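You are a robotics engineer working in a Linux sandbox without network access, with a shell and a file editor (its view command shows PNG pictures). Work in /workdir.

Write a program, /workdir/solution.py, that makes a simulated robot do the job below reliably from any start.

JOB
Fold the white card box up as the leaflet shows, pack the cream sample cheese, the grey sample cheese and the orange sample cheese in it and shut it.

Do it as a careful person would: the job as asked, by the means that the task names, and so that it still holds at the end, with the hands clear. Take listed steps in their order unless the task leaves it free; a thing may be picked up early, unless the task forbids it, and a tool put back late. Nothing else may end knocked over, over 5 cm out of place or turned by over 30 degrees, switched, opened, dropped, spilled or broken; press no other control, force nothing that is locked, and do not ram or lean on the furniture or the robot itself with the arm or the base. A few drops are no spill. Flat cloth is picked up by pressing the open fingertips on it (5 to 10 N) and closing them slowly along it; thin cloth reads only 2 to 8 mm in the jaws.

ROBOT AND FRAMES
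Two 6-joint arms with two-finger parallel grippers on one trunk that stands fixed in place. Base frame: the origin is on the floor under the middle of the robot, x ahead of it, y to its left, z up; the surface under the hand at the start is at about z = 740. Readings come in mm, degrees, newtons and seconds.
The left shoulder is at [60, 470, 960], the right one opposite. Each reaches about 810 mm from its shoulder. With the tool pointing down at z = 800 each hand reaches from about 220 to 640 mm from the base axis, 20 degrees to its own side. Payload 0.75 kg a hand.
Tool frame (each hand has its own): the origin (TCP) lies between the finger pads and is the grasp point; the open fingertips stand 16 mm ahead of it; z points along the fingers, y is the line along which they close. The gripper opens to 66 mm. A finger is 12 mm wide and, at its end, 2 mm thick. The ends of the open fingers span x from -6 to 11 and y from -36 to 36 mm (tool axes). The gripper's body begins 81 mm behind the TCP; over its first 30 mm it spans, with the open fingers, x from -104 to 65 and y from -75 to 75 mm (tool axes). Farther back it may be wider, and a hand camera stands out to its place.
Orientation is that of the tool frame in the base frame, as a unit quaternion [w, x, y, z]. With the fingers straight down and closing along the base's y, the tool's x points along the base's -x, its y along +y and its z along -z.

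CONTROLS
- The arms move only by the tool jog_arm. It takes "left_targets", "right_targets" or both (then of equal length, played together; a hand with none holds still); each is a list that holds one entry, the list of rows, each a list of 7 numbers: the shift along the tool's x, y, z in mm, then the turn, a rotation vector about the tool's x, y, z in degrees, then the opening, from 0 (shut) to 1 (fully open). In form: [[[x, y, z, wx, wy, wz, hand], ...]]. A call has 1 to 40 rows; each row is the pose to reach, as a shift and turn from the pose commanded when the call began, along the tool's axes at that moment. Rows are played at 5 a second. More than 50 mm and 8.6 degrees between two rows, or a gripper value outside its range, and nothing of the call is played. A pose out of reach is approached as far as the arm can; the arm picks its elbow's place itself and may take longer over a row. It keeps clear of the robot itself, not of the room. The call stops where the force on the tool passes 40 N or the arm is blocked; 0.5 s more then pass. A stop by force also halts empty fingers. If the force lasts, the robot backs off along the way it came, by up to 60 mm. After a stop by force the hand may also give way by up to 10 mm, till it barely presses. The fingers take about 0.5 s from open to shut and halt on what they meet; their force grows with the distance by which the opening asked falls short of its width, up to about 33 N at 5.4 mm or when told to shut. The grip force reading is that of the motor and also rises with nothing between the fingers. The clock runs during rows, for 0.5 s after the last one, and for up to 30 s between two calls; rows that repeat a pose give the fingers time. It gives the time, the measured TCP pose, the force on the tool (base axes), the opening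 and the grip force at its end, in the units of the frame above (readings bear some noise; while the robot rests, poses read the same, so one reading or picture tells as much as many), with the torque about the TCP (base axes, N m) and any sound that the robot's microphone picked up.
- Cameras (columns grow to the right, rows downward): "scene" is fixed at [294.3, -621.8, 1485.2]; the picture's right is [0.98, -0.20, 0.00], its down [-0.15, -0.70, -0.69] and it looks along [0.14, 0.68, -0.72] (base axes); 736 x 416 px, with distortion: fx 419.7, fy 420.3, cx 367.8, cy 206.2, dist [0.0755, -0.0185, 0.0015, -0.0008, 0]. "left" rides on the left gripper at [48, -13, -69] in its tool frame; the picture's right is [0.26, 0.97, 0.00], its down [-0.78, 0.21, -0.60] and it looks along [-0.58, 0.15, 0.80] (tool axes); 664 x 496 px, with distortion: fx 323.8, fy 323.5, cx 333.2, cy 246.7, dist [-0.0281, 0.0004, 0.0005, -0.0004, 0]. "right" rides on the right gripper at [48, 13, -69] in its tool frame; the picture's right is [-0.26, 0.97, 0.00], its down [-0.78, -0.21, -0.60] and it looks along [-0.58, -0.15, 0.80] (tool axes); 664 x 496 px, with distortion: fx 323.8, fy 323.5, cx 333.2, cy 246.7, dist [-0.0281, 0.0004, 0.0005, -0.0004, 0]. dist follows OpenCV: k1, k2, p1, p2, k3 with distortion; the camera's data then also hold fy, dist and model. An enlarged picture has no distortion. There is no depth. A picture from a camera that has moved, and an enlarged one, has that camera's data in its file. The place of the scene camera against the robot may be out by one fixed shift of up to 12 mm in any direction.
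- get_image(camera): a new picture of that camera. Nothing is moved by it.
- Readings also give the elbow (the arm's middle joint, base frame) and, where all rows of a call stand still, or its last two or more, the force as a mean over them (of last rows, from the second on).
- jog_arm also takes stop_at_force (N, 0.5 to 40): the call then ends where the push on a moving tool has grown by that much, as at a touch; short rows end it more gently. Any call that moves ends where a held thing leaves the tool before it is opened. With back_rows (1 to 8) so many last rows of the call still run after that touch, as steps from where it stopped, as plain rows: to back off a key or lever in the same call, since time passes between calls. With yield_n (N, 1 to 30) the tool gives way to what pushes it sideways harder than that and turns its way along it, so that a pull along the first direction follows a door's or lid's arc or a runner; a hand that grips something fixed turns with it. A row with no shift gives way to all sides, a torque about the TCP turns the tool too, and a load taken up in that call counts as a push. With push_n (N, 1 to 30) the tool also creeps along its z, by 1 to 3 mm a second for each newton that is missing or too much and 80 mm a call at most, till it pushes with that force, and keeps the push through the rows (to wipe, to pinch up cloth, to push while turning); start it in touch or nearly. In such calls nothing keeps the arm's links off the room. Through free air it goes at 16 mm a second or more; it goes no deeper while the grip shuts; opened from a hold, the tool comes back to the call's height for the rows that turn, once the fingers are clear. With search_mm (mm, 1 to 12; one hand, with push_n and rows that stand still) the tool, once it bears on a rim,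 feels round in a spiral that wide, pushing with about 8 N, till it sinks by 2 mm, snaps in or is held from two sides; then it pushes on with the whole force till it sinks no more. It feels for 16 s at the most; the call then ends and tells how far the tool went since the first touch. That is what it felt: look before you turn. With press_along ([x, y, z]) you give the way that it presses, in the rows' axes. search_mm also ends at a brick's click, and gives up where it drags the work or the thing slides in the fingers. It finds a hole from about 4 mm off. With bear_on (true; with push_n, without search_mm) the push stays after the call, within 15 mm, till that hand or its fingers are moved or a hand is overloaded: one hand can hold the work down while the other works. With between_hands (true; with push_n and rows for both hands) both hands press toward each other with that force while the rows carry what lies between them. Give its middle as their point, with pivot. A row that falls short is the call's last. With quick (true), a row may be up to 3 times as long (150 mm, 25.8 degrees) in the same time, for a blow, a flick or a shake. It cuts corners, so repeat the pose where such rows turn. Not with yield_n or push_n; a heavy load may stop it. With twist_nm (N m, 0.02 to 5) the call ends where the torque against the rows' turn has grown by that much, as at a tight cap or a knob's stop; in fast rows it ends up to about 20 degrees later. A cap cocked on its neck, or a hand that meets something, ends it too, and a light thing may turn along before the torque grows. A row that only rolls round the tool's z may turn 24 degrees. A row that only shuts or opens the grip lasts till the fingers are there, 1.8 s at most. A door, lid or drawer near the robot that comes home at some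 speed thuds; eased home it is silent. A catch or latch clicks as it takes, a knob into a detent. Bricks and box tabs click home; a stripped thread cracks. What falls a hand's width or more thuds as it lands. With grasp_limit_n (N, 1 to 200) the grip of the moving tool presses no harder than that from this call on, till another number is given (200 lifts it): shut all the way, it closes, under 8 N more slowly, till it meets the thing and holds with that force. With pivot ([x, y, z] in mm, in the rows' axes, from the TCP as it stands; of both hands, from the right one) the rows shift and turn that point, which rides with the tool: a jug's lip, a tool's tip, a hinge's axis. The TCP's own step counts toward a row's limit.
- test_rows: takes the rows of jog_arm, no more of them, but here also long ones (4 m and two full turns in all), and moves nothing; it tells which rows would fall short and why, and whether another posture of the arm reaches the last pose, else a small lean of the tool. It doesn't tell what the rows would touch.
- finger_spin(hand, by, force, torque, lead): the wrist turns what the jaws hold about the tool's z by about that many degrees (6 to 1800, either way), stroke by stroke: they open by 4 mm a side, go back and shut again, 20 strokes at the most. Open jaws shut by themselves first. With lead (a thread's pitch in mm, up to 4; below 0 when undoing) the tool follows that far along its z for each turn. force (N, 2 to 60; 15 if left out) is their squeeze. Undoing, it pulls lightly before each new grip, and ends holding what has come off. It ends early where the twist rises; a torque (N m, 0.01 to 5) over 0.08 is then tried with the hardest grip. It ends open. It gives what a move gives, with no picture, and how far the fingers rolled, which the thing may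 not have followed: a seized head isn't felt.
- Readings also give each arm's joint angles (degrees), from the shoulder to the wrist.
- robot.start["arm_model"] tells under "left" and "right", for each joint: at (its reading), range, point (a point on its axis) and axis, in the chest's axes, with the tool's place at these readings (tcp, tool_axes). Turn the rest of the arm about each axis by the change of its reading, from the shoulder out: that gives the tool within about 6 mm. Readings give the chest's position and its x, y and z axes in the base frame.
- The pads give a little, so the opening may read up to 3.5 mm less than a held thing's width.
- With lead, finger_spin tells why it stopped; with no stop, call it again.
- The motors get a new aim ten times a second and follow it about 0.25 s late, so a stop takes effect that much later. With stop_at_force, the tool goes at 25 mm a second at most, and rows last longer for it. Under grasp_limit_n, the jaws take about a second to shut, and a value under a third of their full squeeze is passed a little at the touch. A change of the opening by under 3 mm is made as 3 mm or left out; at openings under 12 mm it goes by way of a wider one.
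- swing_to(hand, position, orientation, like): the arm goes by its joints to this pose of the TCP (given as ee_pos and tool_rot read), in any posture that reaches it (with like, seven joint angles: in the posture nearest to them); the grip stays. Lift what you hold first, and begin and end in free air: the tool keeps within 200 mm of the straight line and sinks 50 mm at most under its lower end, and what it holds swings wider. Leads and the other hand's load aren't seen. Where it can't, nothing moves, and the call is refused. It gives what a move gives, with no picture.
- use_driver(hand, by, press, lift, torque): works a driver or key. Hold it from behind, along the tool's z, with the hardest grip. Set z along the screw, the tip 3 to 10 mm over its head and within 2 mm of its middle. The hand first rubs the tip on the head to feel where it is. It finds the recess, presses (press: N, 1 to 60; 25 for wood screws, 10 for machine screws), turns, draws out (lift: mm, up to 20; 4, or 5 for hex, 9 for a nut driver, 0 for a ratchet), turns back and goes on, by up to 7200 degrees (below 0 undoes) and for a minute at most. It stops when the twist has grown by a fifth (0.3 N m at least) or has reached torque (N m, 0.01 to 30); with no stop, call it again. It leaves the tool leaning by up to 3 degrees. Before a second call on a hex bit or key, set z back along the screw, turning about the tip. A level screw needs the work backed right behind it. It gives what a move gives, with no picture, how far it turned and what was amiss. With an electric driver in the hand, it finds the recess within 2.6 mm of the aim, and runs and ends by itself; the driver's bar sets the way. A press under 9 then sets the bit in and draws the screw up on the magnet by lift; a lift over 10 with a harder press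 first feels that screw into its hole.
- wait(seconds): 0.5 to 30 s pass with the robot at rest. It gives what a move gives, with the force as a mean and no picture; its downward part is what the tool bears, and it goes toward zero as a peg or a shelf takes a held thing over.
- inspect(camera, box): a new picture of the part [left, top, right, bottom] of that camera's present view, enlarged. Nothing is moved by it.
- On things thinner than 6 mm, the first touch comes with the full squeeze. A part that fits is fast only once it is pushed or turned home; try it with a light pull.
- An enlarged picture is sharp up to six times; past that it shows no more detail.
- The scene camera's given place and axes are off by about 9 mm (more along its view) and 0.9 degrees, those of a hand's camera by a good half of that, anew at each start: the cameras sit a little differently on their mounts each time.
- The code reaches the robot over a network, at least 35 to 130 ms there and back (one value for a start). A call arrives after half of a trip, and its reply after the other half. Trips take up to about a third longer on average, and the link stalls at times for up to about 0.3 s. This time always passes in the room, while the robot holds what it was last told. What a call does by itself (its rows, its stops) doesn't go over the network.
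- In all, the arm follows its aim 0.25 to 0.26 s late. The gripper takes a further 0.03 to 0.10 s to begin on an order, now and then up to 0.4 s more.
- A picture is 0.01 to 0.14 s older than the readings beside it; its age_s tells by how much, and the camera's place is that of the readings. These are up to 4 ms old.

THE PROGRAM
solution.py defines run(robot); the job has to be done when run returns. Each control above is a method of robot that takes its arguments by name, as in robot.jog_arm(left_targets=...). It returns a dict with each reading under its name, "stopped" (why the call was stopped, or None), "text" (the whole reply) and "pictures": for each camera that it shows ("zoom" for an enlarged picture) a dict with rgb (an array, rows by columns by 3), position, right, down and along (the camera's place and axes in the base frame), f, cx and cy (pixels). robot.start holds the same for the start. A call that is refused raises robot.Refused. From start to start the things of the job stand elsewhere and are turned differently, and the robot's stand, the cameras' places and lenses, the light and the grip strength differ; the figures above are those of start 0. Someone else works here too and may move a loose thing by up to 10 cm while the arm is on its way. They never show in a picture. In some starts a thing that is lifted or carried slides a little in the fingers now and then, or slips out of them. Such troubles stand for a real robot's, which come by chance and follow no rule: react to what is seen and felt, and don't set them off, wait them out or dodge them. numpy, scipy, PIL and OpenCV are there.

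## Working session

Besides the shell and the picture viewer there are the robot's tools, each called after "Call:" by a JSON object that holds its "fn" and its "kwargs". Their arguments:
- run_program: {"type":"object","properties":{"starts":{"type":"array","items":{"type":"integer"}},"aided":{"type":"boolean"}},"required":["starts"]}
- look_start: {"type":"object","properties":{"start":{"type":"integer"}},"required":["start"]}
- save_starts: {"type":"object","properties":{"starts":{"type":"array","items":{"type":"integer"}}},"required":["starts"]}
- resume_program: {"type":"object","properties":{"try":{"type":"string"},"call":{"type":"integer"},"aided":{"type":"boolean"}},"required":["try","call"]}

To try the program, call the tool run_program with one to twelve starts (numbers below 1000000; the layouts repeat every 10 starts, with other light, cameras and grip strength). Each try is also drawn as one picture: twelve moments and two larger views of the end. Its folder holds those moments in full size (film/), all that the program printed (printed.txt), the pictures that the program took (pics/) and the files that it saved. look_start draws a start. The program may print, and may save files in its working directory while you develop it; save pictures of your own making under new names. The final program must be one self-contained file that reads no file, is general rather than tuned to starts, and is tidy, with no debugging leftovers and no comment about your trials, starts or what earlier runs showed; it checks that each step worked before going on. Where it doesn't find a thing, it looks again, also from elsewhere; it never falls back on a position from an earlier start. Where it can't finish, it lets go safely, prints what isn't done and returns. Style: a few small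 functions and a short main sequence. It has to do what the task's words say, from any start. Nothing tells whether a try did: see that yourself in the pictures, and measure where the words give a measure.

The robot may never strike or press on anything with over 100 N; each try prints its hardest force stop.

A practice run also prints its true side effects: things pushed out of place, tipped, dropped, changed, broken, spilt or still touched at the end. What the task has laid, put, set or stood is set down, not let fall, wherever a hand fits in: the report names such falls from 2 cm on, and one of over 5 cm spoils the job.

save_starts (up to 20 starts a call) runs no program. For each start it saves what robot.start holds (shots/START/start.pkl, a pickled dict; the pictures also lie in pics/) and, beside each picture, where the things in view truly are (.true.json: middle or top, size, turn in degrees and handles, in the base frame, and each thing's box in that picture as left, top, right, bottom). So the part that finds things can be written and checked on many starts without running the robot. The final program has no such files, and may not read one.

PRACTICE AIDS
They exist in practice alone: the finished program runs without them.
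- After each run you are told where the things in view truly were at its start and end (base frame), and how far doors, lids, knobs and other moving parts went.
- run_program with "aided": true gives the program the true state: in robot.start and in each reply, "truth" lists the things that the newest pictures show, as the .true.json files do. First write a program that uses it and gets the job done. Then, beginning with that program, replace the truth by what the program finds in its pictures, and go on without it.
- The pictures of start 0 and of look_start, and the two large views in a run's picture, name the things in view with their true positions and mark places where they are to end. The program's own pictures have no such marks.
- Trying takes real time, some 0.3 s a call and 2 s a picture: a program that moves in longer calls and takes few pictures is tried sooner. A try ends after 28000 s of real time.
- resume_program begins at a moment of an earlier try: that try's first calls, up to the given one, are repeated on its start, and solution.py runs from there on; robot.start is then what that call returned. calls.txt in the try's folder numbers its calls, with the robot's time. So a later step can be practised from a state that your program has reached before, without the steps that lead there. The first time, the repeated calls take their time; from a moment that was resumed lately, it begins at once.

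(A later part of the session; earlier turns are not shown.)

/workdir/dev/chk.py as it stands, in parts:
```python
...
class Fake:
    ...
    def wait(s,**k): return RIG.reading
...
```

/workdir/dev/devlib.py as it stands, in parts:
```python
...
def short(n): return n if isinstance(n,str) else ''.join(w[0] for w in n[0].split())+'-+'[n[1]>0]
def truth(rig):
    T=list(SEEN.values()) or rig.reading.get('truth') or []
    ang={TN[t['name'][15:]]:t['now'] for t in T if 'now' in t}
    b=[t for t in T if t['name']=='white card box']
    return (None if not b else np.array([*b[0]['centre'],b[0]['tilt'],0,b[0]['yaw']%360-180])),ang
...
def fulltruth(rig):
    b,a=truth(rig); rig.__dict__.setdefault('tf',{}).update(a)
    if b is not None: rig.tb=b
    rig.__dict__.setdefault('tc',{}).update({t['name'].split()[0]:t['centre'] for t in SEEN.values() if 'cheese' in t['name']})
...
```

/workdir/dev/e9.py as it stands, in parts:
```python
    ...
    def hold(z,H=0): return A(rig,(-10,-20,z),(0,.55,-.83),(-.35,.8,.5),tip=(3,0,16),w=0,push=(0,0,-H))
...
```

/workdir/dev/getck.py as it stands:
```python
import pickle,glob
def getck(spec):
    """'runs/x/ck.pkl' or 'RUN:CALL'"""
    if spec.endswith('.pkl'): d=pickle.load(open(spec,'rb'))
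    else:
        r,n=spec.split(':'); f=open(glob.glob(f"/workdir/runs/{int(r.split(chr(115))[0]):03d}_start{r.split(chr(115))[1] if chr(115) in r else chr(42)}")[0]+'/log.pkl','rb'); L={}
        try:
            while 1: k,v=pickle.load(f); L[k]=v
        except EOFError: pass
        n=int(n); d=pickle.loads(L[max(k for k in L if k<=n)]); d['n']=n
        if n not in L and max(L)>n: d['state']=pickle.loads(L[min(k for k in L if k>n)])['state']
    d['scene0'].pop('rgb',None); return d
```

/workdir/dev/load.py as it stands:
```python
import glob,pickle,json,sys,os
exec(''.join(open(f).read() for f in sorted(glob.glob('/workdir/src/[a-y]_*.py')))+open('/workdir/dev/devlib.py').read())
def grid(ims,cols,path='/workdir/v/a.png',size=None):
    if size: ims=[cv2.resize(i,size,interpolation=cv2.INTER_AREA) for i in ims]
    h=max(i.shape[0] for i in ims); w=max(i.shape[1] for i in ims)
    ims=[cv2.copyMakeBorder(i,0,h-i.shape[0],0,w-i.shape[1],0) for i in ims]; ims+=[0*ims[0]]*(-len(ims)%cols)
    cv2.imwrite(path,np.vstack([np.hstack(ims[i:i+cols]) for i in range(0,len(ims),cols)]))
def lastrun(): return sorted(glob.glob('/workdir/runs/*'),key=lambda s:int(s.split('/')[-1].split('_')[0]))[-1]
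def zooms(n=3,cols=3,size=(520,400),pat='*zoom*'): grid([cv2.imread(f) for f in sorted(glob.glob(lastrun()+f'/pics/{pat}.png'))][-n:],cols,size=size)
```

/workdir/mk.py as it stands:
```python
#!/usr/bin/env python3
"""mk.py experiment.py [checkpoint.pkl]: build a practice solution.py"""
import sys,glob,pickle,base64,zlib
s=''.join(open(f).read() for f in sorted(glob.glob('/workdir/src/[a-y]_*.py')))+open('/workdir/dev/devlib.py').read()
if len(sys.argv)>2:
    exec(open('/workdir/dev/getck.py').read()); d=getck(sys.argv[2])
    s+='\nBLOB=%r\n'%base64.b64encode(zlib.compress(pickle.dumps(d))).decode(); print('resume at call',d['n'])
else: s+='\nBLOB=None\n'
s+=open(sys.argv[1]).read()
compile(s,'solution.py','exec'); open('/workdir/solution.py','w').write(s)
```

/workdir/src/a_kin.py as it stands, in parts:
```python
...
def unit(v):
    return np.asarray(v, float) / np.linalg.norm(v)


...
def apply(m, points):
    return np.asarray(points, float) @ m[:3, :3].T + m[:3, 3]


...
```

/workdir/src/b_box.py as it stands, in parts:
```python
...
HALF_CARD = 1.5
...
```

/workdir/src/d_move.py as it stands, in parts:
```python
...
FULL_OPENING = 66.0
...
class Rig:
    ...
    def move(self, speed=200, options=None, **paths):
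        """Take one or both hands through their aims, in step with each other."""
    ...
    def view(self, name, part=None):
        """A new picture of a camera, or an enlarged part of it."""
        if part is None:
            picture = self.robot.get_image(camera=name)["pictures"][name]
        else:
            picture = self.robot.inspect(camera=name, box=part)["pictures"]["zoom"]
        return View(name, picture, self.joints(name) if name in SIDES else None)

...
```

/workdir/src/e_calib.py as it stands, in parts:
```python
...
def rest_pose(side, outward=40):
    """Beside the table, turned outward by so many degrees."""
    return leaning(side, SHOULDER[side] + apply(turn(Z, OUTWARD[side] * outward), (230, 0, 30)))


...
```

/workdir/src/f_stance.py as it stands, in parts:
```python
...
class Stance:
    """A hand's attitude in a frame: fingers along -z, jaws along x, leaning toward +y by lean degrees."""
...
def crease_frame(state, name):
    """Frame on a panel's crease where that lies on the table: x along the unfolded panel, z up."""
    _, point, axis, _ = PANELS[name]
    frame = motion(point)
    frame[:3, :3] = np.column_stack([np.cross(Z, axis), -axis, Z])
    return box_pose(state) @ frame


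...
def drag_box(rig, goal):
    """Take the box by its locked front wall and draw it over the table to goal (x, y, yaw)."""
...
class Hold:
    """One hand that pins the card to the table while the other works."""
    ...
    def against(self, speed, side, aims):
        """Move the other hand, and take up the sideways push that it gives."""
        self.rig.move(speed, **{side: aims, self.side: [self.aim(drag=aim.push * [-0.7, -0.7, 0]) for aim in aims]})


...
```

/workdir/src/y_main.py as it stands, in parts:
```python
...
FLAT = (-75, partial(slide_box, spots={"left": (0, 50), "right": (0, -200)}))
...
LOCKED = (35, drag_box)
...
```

```bash
cd /workdir; for r in 200:402:436 304:417:452 301:379:402 303:372:396; do IFS=: read s a b <<<"$r"; echo "== $s"; python dev/logs.py 73s$s lr $a $b | cut -c1-190; done
```

```text
== 200
402 |l w64 tips -139,159,262 -86,200,262 e -2,2,3 F -4,4,-3 |r w64 tips -221,-670,249 -176,-622,249 e -1,-1,1 F 2,-4,-2  401,34,2 rim=90 fe-=90 front=89 inner=89 s-=90 fe+=90 s+=89 be-=91 be
403 |l w9 tips 6,-160,14 -4,-160,11 e -2,2,-4 F -8,18,4 |r w64 tips -220,-670,250 -176,-621,250 e -0,-1,2 F 3,-4,1  401,34,2  
406 |l w9 tips 7,-160,14 -4,-160,11 e -2,2,-4 F -8,18,4 |r w64 tips -222,-669,250 -177,-621,250 e -0,-1,2 F 3,-4,1  401,34,2  
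407 |l w7 tips 6,-163,9 -2,-163,6 e -2,-1,0 F -3,6,16 |r w64 tips -222,-669,250 -177,-621,250 e -0,-1,2 F 3,-3,0  400,35,2  
408 |l w7 tips 6,-163,9 -2,-163,6 e -2,-1,0 F 1,-3,16 |r w64 tips 54,-238,69 120,-237,68 e -3,1,-2 F -12,-8,1  400,35,2  
409 |l w7 tips 6,-163,9 -2,-163,6 e -2,-1,0 F 2,-2,16 |r w64 tips 56,-240,15 122,-240,13 e -1,-2,1 F -13,-6,3  400,35,2  
410 |l w7 tips 6,-163,8 -2,-163,5 e -2,-1,0 F 3,-3,15 |r w64 tips 57,-240,2 123,-240,0 e 0,-2,1 F -13,-6,24  400,35,2  
411 |l w8 tips 7,-163,9 -2,-163,5 e -1,-1,-0 F -4,2,18 |r w52 tips 59,-239,2 113,-240,-0 e 0,-1,1 F 11,-3,11  400,35,3  
412 |l w8 tips 6,-163,9 -3,-163,6 e -2,-1,0 F -4,4,18 |r w0 tips 61,-230,3 62,-230,4 e -21,9,-11 F 4,3,-0  403,35,1  
413 |l w7 tips 5,-163,9 -3,-163,5 e -3,-1,0 F -2,5,17 |r w66 tips 55,-240,45 121,-239,59 e -1,-1,-1 F -12,-6,3  403,34,1  
414 |l w7 tips 5,-163,9 -3,-163,6 e -3,-1,0 F -2,3,17 |r w66 tips 55,-240,14 123,-240,11 e -1,-1,-1 F -12,-6,2  403,34,1  
415 |l w7 tips 5,-163,8 -3,-163,5 e -3,-1,-0 F 3,-3,15 |r w66 tips 57,-238,2 125,-238,-0 e 2,1,1 F -2,1,24  403,34,1  
416 |l w8 tips 7,-163,9 -3,-163,5 e -2,-1,0 F -9,9,20 |r w50 tips 59,-238,2 110,-238,-0 e -1,1,0 F 10,-3,14  403,34,1  
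417 |l w8 tips 4,-165,9 -5,-164,5 e -5,-2,0 F -9,10,20 |r w9 tips 63,-236,3 74,-236,7 e -14,3,-10 F 11,3,-2  408,33,-2  
418 |l w8 tips 3,-165,9 -6,-165,6 e -5,-3,0 F 6,-11,16 |r w66 tips 56,-240,44 122,-240,58 e 0,-1,-2 F -11,-6,2  408,33,-2  
419 |l w8 tips 3,-165,9 -6,-165,6 e -5,-3,0 F 6,-11,17 |r w66 tips 55,-239,12 123,-238,9 e -1,0,-2 F -13,-6,3  408,33,-2  
420 |l w7 tips 3,-165,8 -5,-165,5 e -5,-3,-0 F 5,-10,15 |r w65 tips 59,-237,3 126,-237,-0 e 3,2,1 F -10,-4,22  408,33,-2  
421 |l w8 tips 4,-165,9 -5,-164,5 e -4,-2,0 F -9,11,19 |r w43 tips 62,-236,3 107,-237,0 e -2,2,1 F 6,-6,14  408,33,-2  
422 |l w8 tips 2,-166,9 -7,-166,6 e -6,-4,0 F 2,-9,16 |r w26 tips 69,-238,10 95,-239,21 e -0,0,1 F 18,6,3  410,31,-3 w+=33 
423 |l w7 tips 2,-166,9 -7,-166,6 e -6,-4,0 F 5,-9,15 |r w66 tips 55,-240,43 121,-240,58 e -1,-2,-3 F -11,-6,2  410,31,-3 w+=11 
426 |l w7 tips 8,-163,9 -1,-164,6 e -6,-4,0 F 5,-9,15 |r w66 tips 68,-232,43 134,-225,58 e -1,-2,-3 F -11,-6,2  410,31,-3  
428 |l w7 tips 7,-163,9 -1,-164,6 e -6,-4,0 F 3,-9,15 |r w66 tips 51,-241,170 117,-234,184 e -1,1,1 F -0,1,-5  410,31,-3  
431 |l w16 tips 2,-145,132 -16,-147,126 e -0,1,-4 F 10,-18,-2 |r w66 tips 52,-242,171 118,-235,185 e -0,-0,2 F 0,0,-0  409,31,-3  
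434 |l w66 tips 13,221,252 74,195,269 e -2,-0,2 F 10,-7,2 |r w66 tips 88,-269,270 30,-300,253 e -2,-1,3 F 9,8,0  409,31,-3  
434 |l w66 tips 13,221,252 74,195,269 e -2,-0,2 F 10,-7,2 |r w66 tips 88,-269,270 30,-300,253 e -2,-1,3 F 9,8,0  409,31,-3  
== 304
417 |l w66 tips -138,164,261 -84,205,261 e -1,4,3 F -4,6,-4 |r w64 tips -228,-667,252 -183,-619,251 e 0,-2,3 F 4,-4,2  405,39,4 rim=87 fe-=90 front=89 inner=92 s-=89 fe+=90 s+=89 be-=90 be+=
418 |l w8 tips 5,-159,14 -4,-159,10 e -3,3,-5 F -9,18,4 |r w64 tips -228,-665,251 -183,-618,251 e 0,-1,3 F 4,-3,1  405,39,4  
421 |l w8 tips 5,-160,14 -4,-160,10 e -3,3,-5 F -9,18,4 |r w64 tips -229,-665,251 -184,-618,251 e 0,-1,3 F 4,-3,1  405,39,4  
422 |l w7 tips 5,-162,8 -3,-162,5 e -2,0,-0 F -7,12,20 |r w64 tips -230,-665,251 -184,-618,251 e -0,-1,3 F 3,-3,1  406,38,4  
423 |l w7 tips 5,-162,8 -3,-162,5 e -2,0,-1 F -6,8,19 |r w64 tips 57,-237,67 122,-237,67 e -0,2,-4 F -11,-6,1  406,38,4  
424 |l w7 tips 5,-162,8 -3,-162,5 e -2,0,-1 F -6,9,19 |r w64 tips 59,-238,13 124,-238,11 e 2,1,-1 F -11,-5,4  406,38,4  
425 |l w7 tips 5,-162,8 -3,-162,5 e -2,0,-1 F -5,6,19 |r w64 tips 59,-238,0 126,-237,-2 e 3,1,-1 F -6,-1,19  406,38,4  
426 |l w8 tips 6,-163,8 -3,-163,5 e -2,0,-1 F -6,6,19 |r w52 tips 60,-237,1 114,-237,-1 e 1,2,-1 F 16,3,9  406,38,4  
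427 |l w7 tips 4,-165,8 -4,-165,5 e -4,-2,-1 F -0,-2,17 |r w20 tips 55,-237,1 76,-237,9 e -17,2,-9 F 4,-1,2  410,36,2  
428 |l w7 tips 3,-164,8 -5,-164,5 e -4,-2,-1 F 1,-2,16 |r w66 tips 56,-239,44 123,-239,59 e 1,-0,-2 F -9,-4,3  411,36,1  
429 |l w7 tips 3,-164,8 -5,-164,5 e -4,-2,-1 F 0,-2,15 |r w66 tips 56,-239,13 124,-239,11 e -0,-0,-1 F -11,-6,3  411,36,1  
430 |l w6 tips 3,-164,8 -4,-164,5 e -4,-2,-1 F 1,-3,14 |r w66 tips 59,-237,0 127,-236,-2 e 3,2,-1 F 2,4,20  411,36,1  
431 |l w8 tips 4,-165,8 -5,-165,5 e -4,-2,-0 F -7,10,19 |r w48 tips 59,-236,1 109,-236,-1 e -2,3,-1 F 10,-2,11  411,36,1  
432 |l w7 tips 3,-166,8 -6,-166,5 e -5,-3,-1 F 3,-8,16 |r w18 tips 54,-235,1 73,-235,8 e -19,3,-10 F 4,-0,3  413,35,0  
433 |l w7 tips 2,-166,8 -6,-166,5 e -5,-3,-1 F 7,-13,14 |r w66 tips 56,-240,45 122,-239,60 e 0,-1,-1 F -10,-5,3  413,35,0  
434 |l w7 tips 2,-166,8 -6,-166,5 e -5,-3,-1 F 7,-12,15 |r w66 tips 56,-240,14 124,-239,10 e -0,-1,-1 F -12,-6,3  413,35,0  
435 |l w7 tips 2,-166,8 -6,-166,5 e -5,-3,-1 F 7,-11,13 |r w65 tips 58,-239,1 125,-238,-2 e 2,-0,-1 F -6,-2,22  413,35,0  
436 |l w8 tips 3,-166,8 -6,-166,5 e -5,-3,-1 F 0,-7,17 |r w44 tips 60,-238,1 106,-238,-2 e -3,1,-1 F 8,-4,11  413,35,0  
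437 |l w7 tips 1,-167,8 -8,-167,5 e -7,-4,-1 F -9,7,17 |r w5 tips 57,-230,3 64,-230,5 e -21,8,-11 F 2,1,1  416,33,-2 w+=3 
438 |l w7 tips 0,-167,8 -8,-167,5 e -7,-4,-1 F 0,-2,16 |r w66 tips 56,-240,45 122,-240,59 e 0,-2,-1 F -9,-5,3  416,33,-2  
439 |l w7 tips 0,-167,8 -8,-167,5 e -7,-4,-1 F 1,-2,15 |r w66 tips 55,-240,12 123,-240,10 e -1,-1,-2 F -10,-6,3  416,33,-2  
440 |l w6 tips 0,-167,7 -8,-167,5 e -7,-4,-1 F 2,-3,15 |r w66 tips 57,-239,0 125,-238,-1 e 1,0,-1 F -8,-3,20  416,33,-2  
441 |l w8 tips 1,-167,8 -8,-167,5 e -7,-4,-1 F 1,-8,16 |r w44 tips 57,-238,1 103,-238,-1 e -6,1,-1 F 8,-3,15  416,33,-2  
442 |l w7 tips -1,-168,8 -9,-167,5 e -9,-5,-1 F -4,1,16 |r w34 tips 61,-239,4 95,-240,18 e -4,-1,-3 F 17,5,2  418,32,-3 w+=31 
443 |l w7 tips -1,-167,8 -10,-167,5 e -9,-4,-1 F -6,6,15 |r w66 tips 56,-240,44 123,-240,59 e 1,-1,-2 F -9,-6,2  418,32,-3 w+=10 
446 |l w7 tips 5,-161,8 -3,-161,5 e -9,-6,-1 F -6,6,15 |r w66 tips 71,-225,44 137,-217,59 e 1,-1,-2 F -9,-6,2  418,32,-3  
448 |l w7 tips 5,-160,8 -3,-161,5 e -8,-5,-1 F -4,5,17 |r w66 tips 57,-235,172 123,-227,187 e 0,0,2 F 0,0,-5  418,32,-3  
451 |l w16 tips -1,-144,133 -17,-146,127 e 0,1,-2 F 11,-18,-3 |r w66 tips 57,-234,173 123,-226,187 e 0,0,2 F -0,0,0  416,33,-3  
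== 301
379 |l w66 tips -138,160,262 -84,202,262 e -2,2,3 F -5,6,-4 |r w64 tips -222,-667,249 -177,-619,249 e -0,-0,1 F 2,-2,-2  403,34,3 rim=87 fe-=90 front=89 inner=92 s-=90 fe+=90 s+=89 be-=90 be
380 |l w10 tips 7,-161,15 -4,-161,11 e -2,1,-4 F -10,17,3 |r w64 tips -222,-667,250 -177,-619,250 e -0,-0,1 F 4,-3,-2  403,34,3  
383 |l w10 tips 7,-163,15 -4,-163,11 e -2,1,-4 F -10,17,3 |r w64 tips -224,-668,250 -179,-620,250 e -0,-0,1 F 4,-3,-2  403,34,3  
384 |l w8 tips 5,-164,9 -4,-164,6 e -3,-1,0 F -3,7,17 |r w64 tips -224,-668,250 -179,-620,250 e -0,-0,1 F 3,-2,-1  403,33,3  
385 |l w8 tips 5,-164,9 -4,-164,6 e -3,-1,0 F -2,4,17 |r w64 tips 55,-238,69 121,-238,68 e -2,0,-2 F -10,-6,1  403,33,3  
386 |l w8 tips 5,-164,9 -4,-164,6 e -3,-1,0 F -2,4,17 |r w64 tips 57,-237,13 122,-237,10 e -0,2,-1 F -11,-5,3  403,33,3  
387 |l w8 tips 5,-164,9 -4,-164,6 e -3,-1,0 F -1,2,17 |r w65 tips 58,-236,3 125,-236,1 e 2,2,1 F -7,-3,24  403,33,3  
388 |l w9 tips 6,-164,9 -4,-164,6 e -2,-1,0 F 1,-8,17 |r w53 tips 59,-236,3 114,-236,1 e 0,2,1 F 4,-6,11  403,33,3  
389 |l w9 tips 4,-165,9 -7,-165,6 e -5,-2,0 F -8,8,18 |r w17 tips 58,-235,4 75,-235,10 e -16,3,-8 F 5,-0,3  407,32,1  
390 |l w9 tips 3,-165,9 -7,-165,6 e -5,-2,0 F 2,-3,18 |r w66 tips 55,-238,45 121,-238,59 e -1,0,-1 F -9,-6,3  407,32,1  
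391 |l w9 tips 3,-165,9 -7,-165,6 e -5,-2,1 F 2,-4,18 |r w66 tips 55,-239,13 123,-238,10 e -1,0,-2 F -11,-5,2  407,32,1  
392 |l w8 tips 3,-165,9 -7,-165,6 e -5,-2,0 F 2,-4,17 |r w66 tips 57,-237,3 125,-236,1 e 1,2,1 F -8,-2,25  407,32,1  
393 |l w9 tips 4,-165,9 -7,-165,6 e -5,-2,1 F -5,3,19 |r w49 tips 57,-237,3 108,-237,1 e -3,1,1 F 11,-3,14  407,32,1  
394 |l w9 tips 1,-167,10 -10,-167,6 e -8,-4,1 F -7,8,18 |r w29 tips 68,-241,9 97,-243,21 e 0,-3,0 F 16,2,2  411,30,-2 w+=31 
395 |l w9 tips 0,-167,9 -10,-167,6 e -8,-4,1 F -3,3,18 |r w66 tips 55,-238,45 121,-238,59 e -1,0,-1 F -10,-6,2  411,30,-2 w+=10 
398 |l w9 tips 6,-163,9 -4,-163,6 e -8,-4,1 F -3,3,18 |r w66 tips 67,-229,45 133,-223,59 e -1,0,-1 F -10,-6,2  411,30,-2  
399 |l w9 tips 6,-162,9 -4,-163,6 e -8,-4,1 F -3,2,18 |r w63 tips 62,-238,36 126,-238,23 e 1,0,-1 F 0,0,4  411,30,-2  
400 |l w9 tips 6,-162,9 -4,-163,6 e -8,-4,1 F -2,2,16 |r w63 tips 51,-242,16 114,-242,3 e 1,-4,-2 F 12,2,-5  411,30,-2  
401 |l w9 tips 5,-163,9 -5,-163,5 e -8,-4,0 F 2,-11,17 |r w12 tips 26,-239,17 40,-239,14 e -6,-1,-2 F 3,1,6  412,30,-3 w+=164 
== 303
372 |l w64 tips -138,161,261 -86,202,261 e -1,4,2 F -5,7,-4 |r w64 tips -220,-669,251 -175,-621,250 e -0,-1,2 F 4,-3,1  400,35,2 rim=89 fe-=90 front=89 inner=90 s-=89 fe+=90 s+=89 be-=90 be+
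373 |l w9 tips 7,-159,13 -3,-159,10 e -1,3,-5 F -10,18,3 |r w64 tips -220,-669,250 -176,-621,250 e -0,-1,2 F 4,-3,0  400,35,2  
376 |l w9 tips 7,-160,13 -3,-160,10 e -1,3,-5 F -10,18,3 |r w64 tips -222,-669,250 -177,-621,250 e -0,-1,2 F 4,-3,0  400,35,2  
377 |l w8 tips 7,-162,6 -2,-162,2 e -1,2,-3 F 0,0,17 |r w64 tips -222,-669,250 -178,-621,250 e -0,-0,2 F 3,-2,0  400,35,2  
378 |l w8 tips 7,-162,6 -2,-162,2 e -1,2,-3 F -0,0,17 |r w64 tips 56,-240,68 121,-240,67 e -1,-1,-3 F -11,-6,2  400,35,2  
379 |l w8 tips 7,-162,6 -2,-162,2 e -1,2,-3 F -1,1,18 |r w64 tips 57,-240,14 123,-240,11 e 0,-1,-1 F -12,-5,4  400,35,2  
380 |l w8 tips 7,-162,5 -2,-162,2 e -1,1,-3 F 0,0,17 |r w64 tips 58,-240,2 125,-239,0 e 2,-1,1 F -13,-6,22  400,35,2  
381 |l w8 tips 7,-162,6 -2,-162,2 e -1,1,-3 F -8,8,18 |r w53 tips 58,-240,2 113,-240,0 e 0,-1,1 F 10,-4,12  400,35,2  
382 |l w8 tips 6,-163,6 -4,-163,2 e -3,-0,-3 F -4,5,18 |r w18 tips 58,-237,3 76,-237,10 e -15,2,-8 F 5,-1,3  403,34,1 w+=4 
383 |l w8 tips 5,-163,6 -4,-163,2 e -3,0,-3 F 7,-12,14 |r w66 tips 55,-238,46 121,-238,60 e -1,0,-0 F -9,-4,2  404,34,0  
384 |l w8 tips 5,-163,6 -4,-163,2 e -3,0,-3 F 6,-11,15 |r w66 tips 55,-238,14 123,-238,11 e -1,1,-0 F -13,-6,3  404,34,0  
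385 |l w8 tips 5,-163,5 -4,-163,2 e -3,0,-3 F 6,-10,13 |r w66 tips 58,-237,2 126,-236,0 e 2,2,1 F -8,-3,22  404,34,0  
386 |l w8 tips 6,-163,6 -4,-163,2 e -3,-0,-3 F -4,4,17 |r w50 tips 58,-237,3 109,-237,0 e -2,1,1 F 11,-3,15  403,34,0  
387 |l w8 tips 3,-165,6 -6,-165,3 e -5,-2,-3 F -5,3,16 |r w36 tips 63,-241,5 99,-242,19 e -1,-3,-3 F 16,2,0  407,32,-2 w+=31 
388 |l w8 tips 2,-164,6 -7,-164,2 e -6,-1,-3 F -2,2,16 |r w66 tips 55,-239,44 121,-239,58 e -1,-0,-2 F -10,-5,2  408,32,-2 w+=10 
391 |l w8 tips 8,-160,6 -2,-161,2 e -6,-2,-3 F -2,2,16 |r w66 tips 66,-230,44 132,-225,58 e -1,-0,-2 F -10,-5,2  408,32,-2  
392 |l w8 tips 8,-160,6 -2,-161,2 e -6,-2,-3 F -2,1,16 |r w62 tips 61,-239,35 124,-239,22 e -0,-1,-2 F -5,-1,3  408,32,-2  
393 |l w8 tips 8,-160,6 -2,-161,2 e -6,-2,-3 F -2,-0,15 |r w63 tips 51,-242,15 115,-241,2 e 2,-3,-3 F 13,2,-5  408,32,-2  
394 |l w8 tips 7,-161,6 -3,-161,3 e -7,-2,-3 F 3,-10,16 |r w13 tips 25,-239,17 40,-239,14 e -6,-1,-1 F 3,0,7  410,31,-4 w+=162 
396 |l w8 tips 7,-161,6 -3,-161,3 e -7,-2,-3 F 1,-8,15 |r w26 tips 94,-240,92 121,-240,86 e 2,-2,-3 F -13,-4,0  410,31,-4 w+=95 
```

```bash
cd /workdir; cat > dev/w1.py <<'EOF'
def glance(rig): pass
def sync(rig):
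    fulltruth(rig); rig.state['box']=rig.state['box'].copy(); rig.state['box'][[0,1,5]]=rig.tb[[0,1,5]]+rig.off
def one(hold, name, stance, length, y, force=18, pin=-16, limit=14, level=-2.3, sh=1.0, top=8):
    side='right'
    def aim(turned, width, z=HALF_CARD, press=0.0, shove=0.0, grip=None):
        return stance.aim(pin, z + max(turned, 0) / 20, -1, width, turned, y, sh*shove * inward - press * Z, grip)
    def span(turned):
        return -pin * np.cos(np.radians(turned)) + np.sqrt(length ** 2 - (pin * np.sin(np.radians(turned))) ** 2)
    rig=hold.rig; W=min(FULL_OPENING,span(0)+9)
    inward = unit((apply(np.linalg.inv(stance.frame), hold.stance.frame[:3, 3]) - (length, y, 0)) * (1, 1, 0))
    b0=truth(rig)[0]
    rig.move(right=[aim(0, W, 70)])
    rig.move(options={"grasp_limit_n": limit}, right=[aim(level, W, 14)])
    rig.move(40, right=[aim(level, W, press=share * force) for share in (0, 0.5, 1)])
    hold.against(40, side, [aim(level - i / 20, span(0), press=force, shove=2 * i, grip=0) for i in (1, 2, 3)])
    w0=rig.reading['right_gripper_width']
    hold.against(60, side, [aim(t, span(t), press=force, shove=7, grip=0) for t in np.arange(1, top, 3.2)])
    w=rig.reading['right_gripper_width']; b1,a=truth(rig)
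    hold.against(80, side, [aim(top-2, span(top), press=force / 2, grip=0), aim(top-2, span(top) + 4), aim(top-2, span(top) + 4, 14), aim(4, W, 45)])
    return f"{w0:.0f}/{w:.0f}:{a[name]:.0f}({b1[5]-b0[5]:.1f})"
VAR=[{},{'pin':-8},{'pin':-4},{'pin':-8,'limit':10},{'pin':-8,'level':-4},{'pin':-8,'sh':0.3},{'pin':-8,'force':12},{'pin':-8,'lean':-8},{'pin':-8,'lean':15},{'pin':-8,'y':-215}]
def main(rig):
    res={i:[] for i in range(len(VAR))}
    try:
      for rep in range(3):
        for i,v in enumerate(VAR):
            rig.reading=rig.robot.wait(seconds=.5); rig.view('scene'); sync(rig)
            x,y,yaw=rig.state['box'][[0,1,5]]
            if abs(yaw-3)>5 or abs(x-402)>10:
                rig.move(right=[rest_pose('right')]); drag_box(rig,(402,35,4)); rig.view('scene'); sync(rig)
            v=dict(v); lean=v.pop('lean',4); y=v.pop('y',-245)
            with Hold(rig,'left',(0,-155),30,-1,roll=20) as hold:
                res[i].append(f"[{truth(rig)[1][('wing',1)]:.0f}]"+one(hold,('wing',1),Stance(crease_frame(rig.state,('wing',1)),lean,1),42,y,**v))
    finally:
        for i,v in enumerate(VAR): print(v,*res[i])
EOF
./mk.py dev/w1.py 73s200:402
```

```text
resume at call 402
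```

Call:
{"fn": "resume_program", "kwargs": {"try": "073_start200", "call": 402, "aided": true}}

```text
start 200: the program ran to its end; ended at 1477 s after 372 calls; force stops 0; side effects: none; picture: runs/074_start200/film.png
truly, at the start (base frame, mm): white card box middle [449.0, 17.0, 741.0], turned 172.0 degrees; cream sample cheese middle [337.0, 265.0, 759.0], turned 144.0 degrees; white card box inside top [448.0, 15.0, 743.0], turned 172.0 degrees; grey sample cheese middle [674.0, 209.0, 758.0], turned 148.0 degrees; orange sample cheese middle [491.0, 255.0, 757.0], turned -140.0 degrees; white card box right side middle [348.0, 31.0, 741.0], turned to -0.0 degrees (shut 90.0, open 0.0); white card box right back ear middle [334.0, -74.0, 741.0], turned to 0.0 degrees (shut 90.0, open 0.0); white card box right front ear middle [363.0, 137.0, 741.0], turned to -0.0 degrees (shut 90.0, open 0.0); white card box back wall middle [434.0, -89.0, 741.0], turned to -0.0 degrees (shut 90.0, open 0.0); white card box right lid wing middle [330.0, -179.0, 741.0], turned to 0.0 degrees (shut 90.0, open 0.0); white card box inner wall middle [471.0, 177.0, 741.0], turned to 0.0 degrees (shut 90.0, open 0.0); white card box wall top middle [467.0, 149.0, 741.0], turned to -0.0 degrees (shut 90.0, open 0.0); white card box front wall middle [463.0, 122.0, 741.0], turned to -0.0 degrees (shut 90.0, open 0.0); white card box lid middle [420.0, -189.0, 741.0], turned to 0.0 degrees (shut 90.0, open 0.0); white card box left side middle [549.0, 3.0, 741.0], turned to -0.0 degrees (shut 90.0, open 0.0); white card box left back ear middle [534.0, -102.0, 741.0], turned to 0.0 degrees (shut 90.0, open 0.0)
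truly, at the end (base frame, mm): white card box middle [399.0, 32.0, 742.0], turned -177.0 degrees; cream sample cheese middle [337.0, 265.0, 759.0], turned 144.0 degrees; white card box inside top [399.0, 30.0, 743.0], turned -177.0 degrees; grey sample cheese middle [674.0, 209.0, 758.0], turned 148.0 degrees; orange sample cheese middle [491.0, 255.0, 757.0], turned -140.0 degrees; white card box left lid wing middle [500.0, -174.0, 742.0], turned to 0.2 degrees (shut 90.0, open 0.0); white card box right back ear middle [354.0, -48.0, 766.0], turned to 90.7 degrees (shut 90.0, open 0.0); white card box left back ear middle [452.0, -44.0, 766.0], turned to 89.7 degrees (shut 90.0, open 0.0); white card box back wall middle [404.0, -74.0, 742.0], turned to -0.0 degrees (shut 90.0, open 0.0); white card box lid middle [409.0, -175.0, 741.0], turned to 0.0 degrees (shut 90.0, open 0.0); white card box lid flap middle [414.0, -271.0, 742.0], turned to 1.1 degrees (shut 90.0, open 0.0); white card box right side middle [323.0, 28.0, 766.0], turned to 89.5 degrees (shut 90.0, open 0.0); white card box left side middle [476.0, 36.0, 766.0], turned to 89.2 degrees (shut 90.0, open 0.0); white card box right lid wing middle [319.0, -183.0, 742.0], turned to 0.9 degrees (shut 90.0, open 0.0); white card box wall top middle [395.0, 110.0, 791.0], turned to 90.3 degrees (shut 90.0, open 0.0); white card box inner wall middle [395.0, 106.0, 766.0], turned to 88.8 degrees (shut 90.0, open 0.0)
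truly, parts that move: white card box right side turns from 90 (shut) to 0 (open) degrees: -0 at the start, -0 to 147.3 on the way, 89.5 at the end; white card box right back ear turns from 90 (shut) to 0 (open) degrees: 0 at the start, -30.6 to 172 on the way, 90.7 at the end; white card box right front ear turns from 90 (shut) to 0 (open) degrees: -0 at the start, -30.7 to 155.7 on the way, 89.6 at the end; white card box back wall turns from 90 (shut) to 0 (open) degrees: -0 at the start, -0.8 to 3.4 on the way, -0 at the end; white card box right lid wing turns from 90 (shut) to 0 (open) degrees: 0 at the start, 0 to 1 on the way, 0.9 at the end; white card box inner wall turns from 90 (shut) to 0 (open) degrees: 0 at the start, -0.3 to 103.2 on the way, 88.8 at the end; white card box wall top turns from 90 (shut) to 0 (open) degrees: -0 at the start, -0 to 109.9 on the way, 90.3 at the end; white card box front wall turns from 90 (shut) to 0 (open) degrees: -0 at the start, -0.2 to 91.9 on the way, 89.4 at the end
{} [0]55/35:1(-1.0) [0]53/42:10(-1.0) [0]55/38:1(0.0)
{'pin': -8} [1]45/36:11(0.0) [0]46/38:11(0.0) [1]45/35:12(0.0)
{'pin': -4} [0]41/22:0(-1.0) [0]42/6:0(-1.0) [0]43/33:11(0.0)
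{'pin': -8, 'limit': 10} [0]46/45:11(0.0) [0]47/45:11(0.0) [0]46/44:11(0.0)
{'pin': -8, 'level': -4} [0]39/32:11(-1.0) [0]36/33:11(-1.0) [0]40/34:11(-1.0)
{'pin': -8, 'sh': 0.3} [0]45/34:12(-1.0) [0]47/39:10(-1.0) [0]48/0:0(0.0)
{'pin': -8, 'force': 12} [0]40/11:0(-2.0) [0]44/9:0(-1.0) [0]42/23:0(-2.0)
{'pin': -8, 'lean': -8} [0]47/18:1(0.0) [0]48/0:1(1.0) [0]47/0:2(1.0)
{'pin': -8, 'lean': 15} [1]48/25:1(-1.0) [1]45/32:12(-1.0) [1]47/34:11(-1.0)
{'pin': -8, 'y': -215} [1]49/41:11(0.0) [0]45/37:10(0.0) [0]48/39:11(-1.0)
```

```bash
cd /workdir; python - <<'EOF'
s=open('dev/w1.py').read()
import re
s=re.sub(r"VAR=.*\n","VAR=[{},{'pin':-16,'limit':10},{'pin':-12,'limit':10},{'pin':-8,'limit':10},{'pin':-8,'limit':8},{'pin':-12,'limit':8},{'pin':-8,'limit':10,'level':-3.2},{'pin':-8,'limit':10,'sh':0.6},{'pin':-10,'limit':10,'y':-220},{'pin':-10,'limit':10,'lean':9}]\n",s,1)
open('dev/w1.py','w').write(s)
EOF
./mk.py dev/w1.py 73s304:417
```

```text
resume at call 417<stdin>:3: DeprecationWarning: 'count' is passed as positional argument
```

Call:
{"fn": "resume_program", "kwargs": {"try": "073_start304", "call": 417, "aided": true}}

```text
start 304: the program ran to its end; ended at 1532 s after 384 calls; force stops 0; side effects: none; picture: runs/075_start304/film.png
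truly, at the start (base frame, mm): white card box middle [446.0, 40.0, 741.0], turned 177.0 degrees; cream sample cheese middle [622.0, 210.0, 759.0], turned 12.0 degrees; white card box inside top [446.0, 39.0, 743.0], turned 177.0 degrees; grey sample cheese middle [498.0, 277.0, 758.0], turned 162.0 degrees; orange sample cheese middle [295.0, 308.0, 757.0], turned 56.0 degrees; white card box right back ear middle [339.0, -59.0, 741.0], turned to 0.0 degrees (shut 90.0, open 0.0); white card box right side middle [345.0, 46.0, 741.0], turned to -0.0 degrees (shut 90.0, open 0.0); white card box right lid wing middle [343.0, -164.0, 741.0], turned to 0.0 degrees (shut 90.0, open 0.0); white card box back wall middle [440.0, -66.0, 741.0], turned to -0.0 degrees (shut 90.0, open 0.0); white card box lid middle [434.0, -167.0, 741.0], turned to 0.0 degrees (shut 90.0, open 0.0); white card box right front ear middle [352.0, 154.0, 741.0], turned to -0.0 degrees (shut 90.0, open 0.0); white card box front wall middle [453.0, 147.0, 741.0], turned to -0.0 degrees (shut 90.0, open 0.0); white card box left back ear middle [541.0, -71.0, 741.0], turned to 0.0 degrees (shut 90.0, open 0.0); white card box wall top middle [454.0, 174.0, 741.0], turned to -0.0 degrees (shut 90.0, open 0.0); white card box left side middle [547.0, 34.0, 741.0], turned to -0.0 degrees (shut 90.0, open 0.0); white card box lid flap middle [429.0, -263.0, 741.0], turned to 0.0 degrees (shut 90.0, open 0.0)
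truly, at the end (base frame, mm): white card box middle [407.0, 36.0, 742.0], turned -177.0 degrees; cream sample cheese middle [622.0, 210.0, 759.0], turned 12.0 degrees; grey sample cheese middle [498.0, 277.0, 758.0], turned 162.0 degrees; orange sample cheese middle [295.0, 308.0, 757.0], turned 56.0 degrees; white card box left lid wing middle [509.0, -169.0, 742.0], turned to 0.1 degrees (shut 90.0, open 0.0); white card box left back ear middle [460.0, -40.0, 766.0], turned to 89.4 degrees (shut 90.0, open 0.0); white card box back wall middle [413.0, -70.0, 742.0], turned to -0.0 degrees (shut 90.0, open 0.0); white card box lid middle [418.0, -171.0, 741.0], turned to 0.0 degrees (shut 90.0, open 0.0); white card box lid flap middle [423.0, -267.0, 742.0], turned to 0.5 degrees (shut 90.0, open 0.0); white card box left side middle [483.0, 40.0, 766.0], turned to 89.0 degrees (shut 90.0, open 0.0); white card box right lid wing middle [327.0, -179.0, 742.0], turned to 0.5 degrees (shut 90.0, open 0.0); white card box wall top middle [402.0, 114.0, 791.0], turned to 85.9 degrees (shut 90.0, open 0.0); white card box inner wall middle [403.0, 110.0, 767.0], turned to 93.3 degrees (shut 90.0, open 0.0); white card box front wall middle [402.0, 118.0, 766.0], turned to 89.4 degrees (shut 90.0, open 0.0); white card box right front ear middle [355.0, 111.0, 767.0], turned to 89.6 degrees (shut 90.0, open 0.0); white card box left front ear middle [450.0, 117.0, 767.0], turned to 89.6 degrees (shut 90.0, open 0.0)
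truly, parts that move: white card box right back ear turns from 90 (shut) to 0 (open) degrees: 0 at the start, -20.3 to 172 on the way, 89.9 at the end; white card box right side turns from 90 (shut) to 0 (open) degrees: -0 at the start, -0 to 143.4 on the way, 89 at the end; white card box right lid wing turns from 90 (shut) to 0 (open) degrees: 0 at the start, 0 to 0.6 on the way, 0.5 at the end; white card box back wall turns from 90 (shut) to 0 (open) degrees: -0 at the start, -1.3 to 1.5 on the way, -0 at the end; white card box lid turns from 90 (shut) to 0 (open) degrees: 0 at the start, -0.4 to 0.2 on the way, 0 at the end; white card box right front ear turns from 90 (shut) to 0 (open) degrees: -0 at the start, -20.3 to 156 on the way, 89.6 at the end; white card box front wall turns from 90 (shut) to 0 (open) degrees: -0 at the start, -0.1 to 92.6 on the way, 89.4 at the end; white card box left back ear turns from 90 (shut) to 0 (open) degrees: 0 at the start, -13.4 to 172 on the way, 89.4 at the end
{} [0]52/10:0(-1.0) [0]58/51:13(-1.0) [1]55/49:12(-2.0)
{'pin': -16, 'limit': 10} [0]53/52:11(-2.0) [0]55/54:12(-1.0) [0]56/55:12(-1.0)
{'pin': -12, 'limit': 10} [0]53/52:12(-1.0) [0]52/51:12(-1.0) [0]53/52:12(-1.0)
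{'pin': -8, 'limit': 10} [0]47/46:11(-2.0) [0]48/47:10(-2.0) [0]49/48:11(-1.0)
{'pin': -8, 'limit': 8} [0]47/46:10(-1.0) [0]51/50:11(-1.0) [0]50/50:11(-2.0)
{'pin': -12, 'limit': 8} [0]50/49:11(-1.0) [0]50/50:11(-1.0) [0]52/51:12(-1.0)
{'pin': -8, 'limit': 10, 'level': -3.2} [0]47/47:11(-2.0) [0]46/45:11(-1.0) [0]47/46:12(-1.0)
{'pin': -8, 'limit': 10, 'sh': 0.6} [0]50/35:1(-1.0) [0]53/52:12(0.0) [0]50/50:11(0.0)
{'pin': -10, 'limit': 10, 'y': -220} [1]52/51:12(-1.0) [0]48/47:11(-1.0) [0]48/48:11(-1.0)
{'pin': -10, 'limit': 10, 'lean': 9} [0]51/50:10(-2.0) [0]50/26:1(-1.0) [0]48/47:10(-2.0)
```

```bash
cd /workdir; python - <<'EOF'
s=open('dev/w1.py').read()
head=s[:s.index("VAR=")]
head=head.replace('''return f"{w0:.0f}/{w:.0f}:{a[name]:.0f}({b1[5]-b0[5]:.1f})"''','''return f"{w0:.0f}/{w:.0f}:{a[name]:.0f}({b1[5]-b0[5]:.0f})"''')
body='''
def main(rig):
    res={}
    try:
      for rep in range(REPS):
        for name,s,length,y0 in PAN:
          for i,v in enumerate(VAR):
            rig.reading=rig.robot.wait(seconds=.5); rig.view('scene'); sync(rig)
            x,y,yaw=rig.state['box'][[0,1,5]]
            if abs(yaw-3)>6 or abs(x-402)>11:
                rig.move(right=[rest_pose('right')]); PLACE[1](rig,(402,PLACE[0],3)); rig.view('scene'); sync(rig)
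            v=dict(v); lean=v.pop('lean',4 if s==1 else 0); v['force']={1:18}.get(s,12)+v.pop('df',0); v.setdefault('pin',max(length-62,-16))
            with (Hold(rig,'left',(0,-155),30,-1,roll=20) if length<45 else Hold(rig,'left',(0,45),35,-1)) as hold:
                res.setdefault((short(name),i),[]).append(one(hold,name,Stance(crease_frame(rig.state,name),lean,s or -1),length,y0,**v))
    finally:
        for (n,i),r in res.items(): print(n,*(f'{k}{x}' for k,x in VAR[i].items()),'|',*r)
'''
open('dev/w0.py','w').write(head+body)
open('dev/w2.py','w').write(head+body+'''
REPS=3; PLACE=LOCKED; PAN=[(('wing',-1),-1,42,245),(('wing',1),1,42,-245),('flap',0,41.7,0)]
VAR=[{},{'pin':-12,'limit':9},{'pin':-12,'limit':9,'sh':.75},{'pin':-12,'limit':8,'sh':.75,'level':-2.8},{'pin':-12,'limit':9,'sh':.75,'df':3}]
''')
open('dev/w3.py','w').write(head+body+'''
REPS=4; PLACE=FLAT; PAN=[(('side',-1),-1,49.5,50),(('side',1),1,49.5,-50)]
VAR=[{},{'pin':-12,'limit':9},{'pin':-12,'limit':9,'sh':.75},{'pin':-12,'limit':8,'sh':.75,'level':-2.8},{'pin':-12,'limit':9,'sh':.75,'df':3}]
''')
EOF
./mk.py dev/w2.py 73s304:417; awk '$4=="swing_to" && $1<140 {printf "%s ",$1}' runs/073_start305/calls.txt
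```

```text
resume at call 417
1 2 64 65 82 83 114 115 
```

Call:
{"fn": "resume_program", "kwargs": {"try": "073_start304", "call": 417, "aided": true}}

```text
start 304: the program ran to its end; ended at 1651 s after 525 calls; force stops 0; side effects: none; picture: runs/076_start304/film.png
truly, at the start (base frame, mm): white card box middle [446.0, 40.0, 741.0], turned 177.0 degrees; cream sample cheese middle [622.0, 210.0, 759.0], turned 12.0 degrees; white card box inside top [446.0, 39.0, 743.0], turned 177.0 degrees; grey sample cheese middle [498.0, 277.0, 758.0], turned 162.0 degrees; orange sample cheese middle [295.0, 308.0, 757.0], turned 56.0 degrees; white card box right back ear middle [339.0, -59.0, 741.0], turned to 0.0 degrees (shut 90.0, open 0.0); white card box right side middle [345.0, 46.0, 741.0], turned to -0.0 degrees (shut 90.0, open 0.0); white card box right lid wing middle [343.0, -164.0, 741.0], turned to 0.0 degrees (shut 90.0, open 0.0); white card box back wall middle [440.0, -66.0, 741.0], turned to -0.0 degrees (shut 90.0, open 0.0); white card box lid middle [434.0, -167.0, 741.0], turned to 0.0 degrees (shut 90.0, open 0.0); white card box right front ear middle [352.0, 154.0, 741.0], turned to -0.0 degrees (shut 90.0, open 0.0); white card box front wall middle [453.0, 147.0, 741.0], turned to -0.0 degrees (shut 90.0, open 0.0); white card box left back ear middle [541.0, -71.0, 741.0], turned to 0.0 degrees (shut 90.0, open 0.0); white card box wall top middle [454.0, 174.0, 741.0], turned to -0.0 degrees (shut 90.0, open 0.0); white card box left side middle [547.0, 34.0, 741.0], turned to -0.0 degrees (shut 90.0, open 0.0); white card box lid flap middle [429.0, -263.0, 741.0], turned to 0.0 degrees (shut 90.0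, open 0.0)
truly, at the end (base frame, mm): white card box middle [413.0, 24.0, 741.0], turned -178.0 degrees; cream sample cheese middle [622.0, 210.0, 759.0], turned 12.0 degrees; white card box inside top [413.0, 22.0, 743.0], turned -178.0 degrees; grey sample cheese middle [498.0, 277.0, 758.0], turned 162.0 degrees; orange sample cheese middle [295.0, 308.0, 757.0], turned 56.0 degrees; white card box lid flap middle [421.0, -280.0, 742.0], turned to 0.1 degrees (shut 90.0, open 0.0); white card box left back ear middle [464.0, -54.0, 766.0], turned to 89.5 degrees (shut 90.0, open 0.0); white card box right back ear middle [365.0, -56.0, 766.0], turned to 89.9 degrees (shut 90.0, open 0.0); white card box lid middle [418.0, -184.0, 741.0], turned to -0.0 degrees (shut 90.0, open 0.0); white card box back wall middle [415.0, -83.0, 741.0], turned to -0.0 degrees (shut 90.0, open 0.0); white card box left lid wing middle [509.0, -184.0, 742.0], turned to 0.2 degrees (shut 90.0, open 0.0); white card box right lid wing middle [327.0, -189.0, 742.0], turned to 0.3 degrees (shut 90.0, open 0.0); white card box left side middle [489.0, 26.0, 766.0], turned to 89.0 degrees (shut 90.0, open 0.0); white card box right side middle [336.0, 21.0, 766.0], turned to 89.0 degrees (shut 90.0, open 0.0); white card box wall top middle [410.0, 102.0, 791.0], turned to 86.6 degrees (shut 90.0, open 0.0); white card box inner wall middle [411.0, 98.0, 767.0], turned to 92.6 degrees (shut 90.0, open 0.0)
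truly, parts that move: white card box right back ear turns from 90 (shut) to 0 (open) degrees: 0 at the start, 0 to 90.4 on the way, 89.9 at the end; white card box right side turns from 90 (shut) to 0 (open) degrees: -0 at the start, -0 to 89.1 on the way, 89 at the end; white card box right lid wing turns from 90 (shut) to 0 (open) degrees: 0 at the start, 0 to 13.5 on the way, 0.3 at the end; white card box back wall turns from 90 (shut) to 0 (open) degrees: -0 at the start, -1.1 to -0 on the way, -0 at the end; white card box lid turns from 90 (shut) to 0 (open) degrees: 0 at the start, -0.3 to 0.2 on the way, -0 at the end; white card box right front ear turns from 90 (shut) to 0 (open) degrees: -0 at the start, -0 to -0 on the way, -0 at the end; white card box front wall turns from 90 (shut) to 0 (open) degrees: -0 at the start, -0 to 89.5 on the way, 89.4 at the end; white card box left back ear turns from 90 (shut) to 0 (open) degrees: 0 at the start, 0 to 90 on the way, 89.5 at the end
w- | 53/52:12(0) 54/54:14(0) 53/52:13(0)
w- pin-12 limit9 | 50/49:12(0) 52/52:12(0) 50/50:12(0)
w- pin-12 limit9 sh0.75 | 48/48:12(0) 50/50:12(0) 50/50:12(0)
w- pin-12 limit8 sh0.75 level-2.8 | 47/46:12(-1) 49/48:12(0) 48/47:13(0)
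w- pin-12 limit9 sh0.75 df3 | 52/52:12(0) 52/51:12(0) 54/54:13(0)
w+ | 54/50:12(-2) 57/51:13(-1) 49/44:11(-2)
w+ pin-12 limit9 | 52/51:12(-1) 50/50:11(-1) 51/50:11(-1)
w+ pin-12 limit9 sh0.75 | 54/53:11(0) 49/48:11(-1) 53/52:12(0)
w+ pin-12 limit8 sh0.75 level-2.8 | 50/49:12(-1) 51/50:11(-1) 48/48:12(-1)
w+ pin-12 limit9 sh0.75 df3 | 52/51:11(-1) 51/50:12(-1) 51/51:12(0)
flap | 54/54:13(0) 54/54:13(0) 54/54:13(0)
flap pin-12 limit9 | 51/51:12(0) 51/51:12(0) 52/51:12(0)
flap pin-12 limit9 sh0.75 | 50/49:12(0) 52/51:12(0) 53/53:12(0)
flap pin-12 limit8 sh0.75 level-2.8 | 51/50:13(0) 51/51:13(0) 51/50:13(0)
flap pin-12 limit9 sh0.75 df3 | 52/52:12(0) 53/52:12(0) 52/52:12(0)
```

```bash
cd /workdir; ./mk.py dev/w3.py 73s305:83
```

```text
resume at call 83
```

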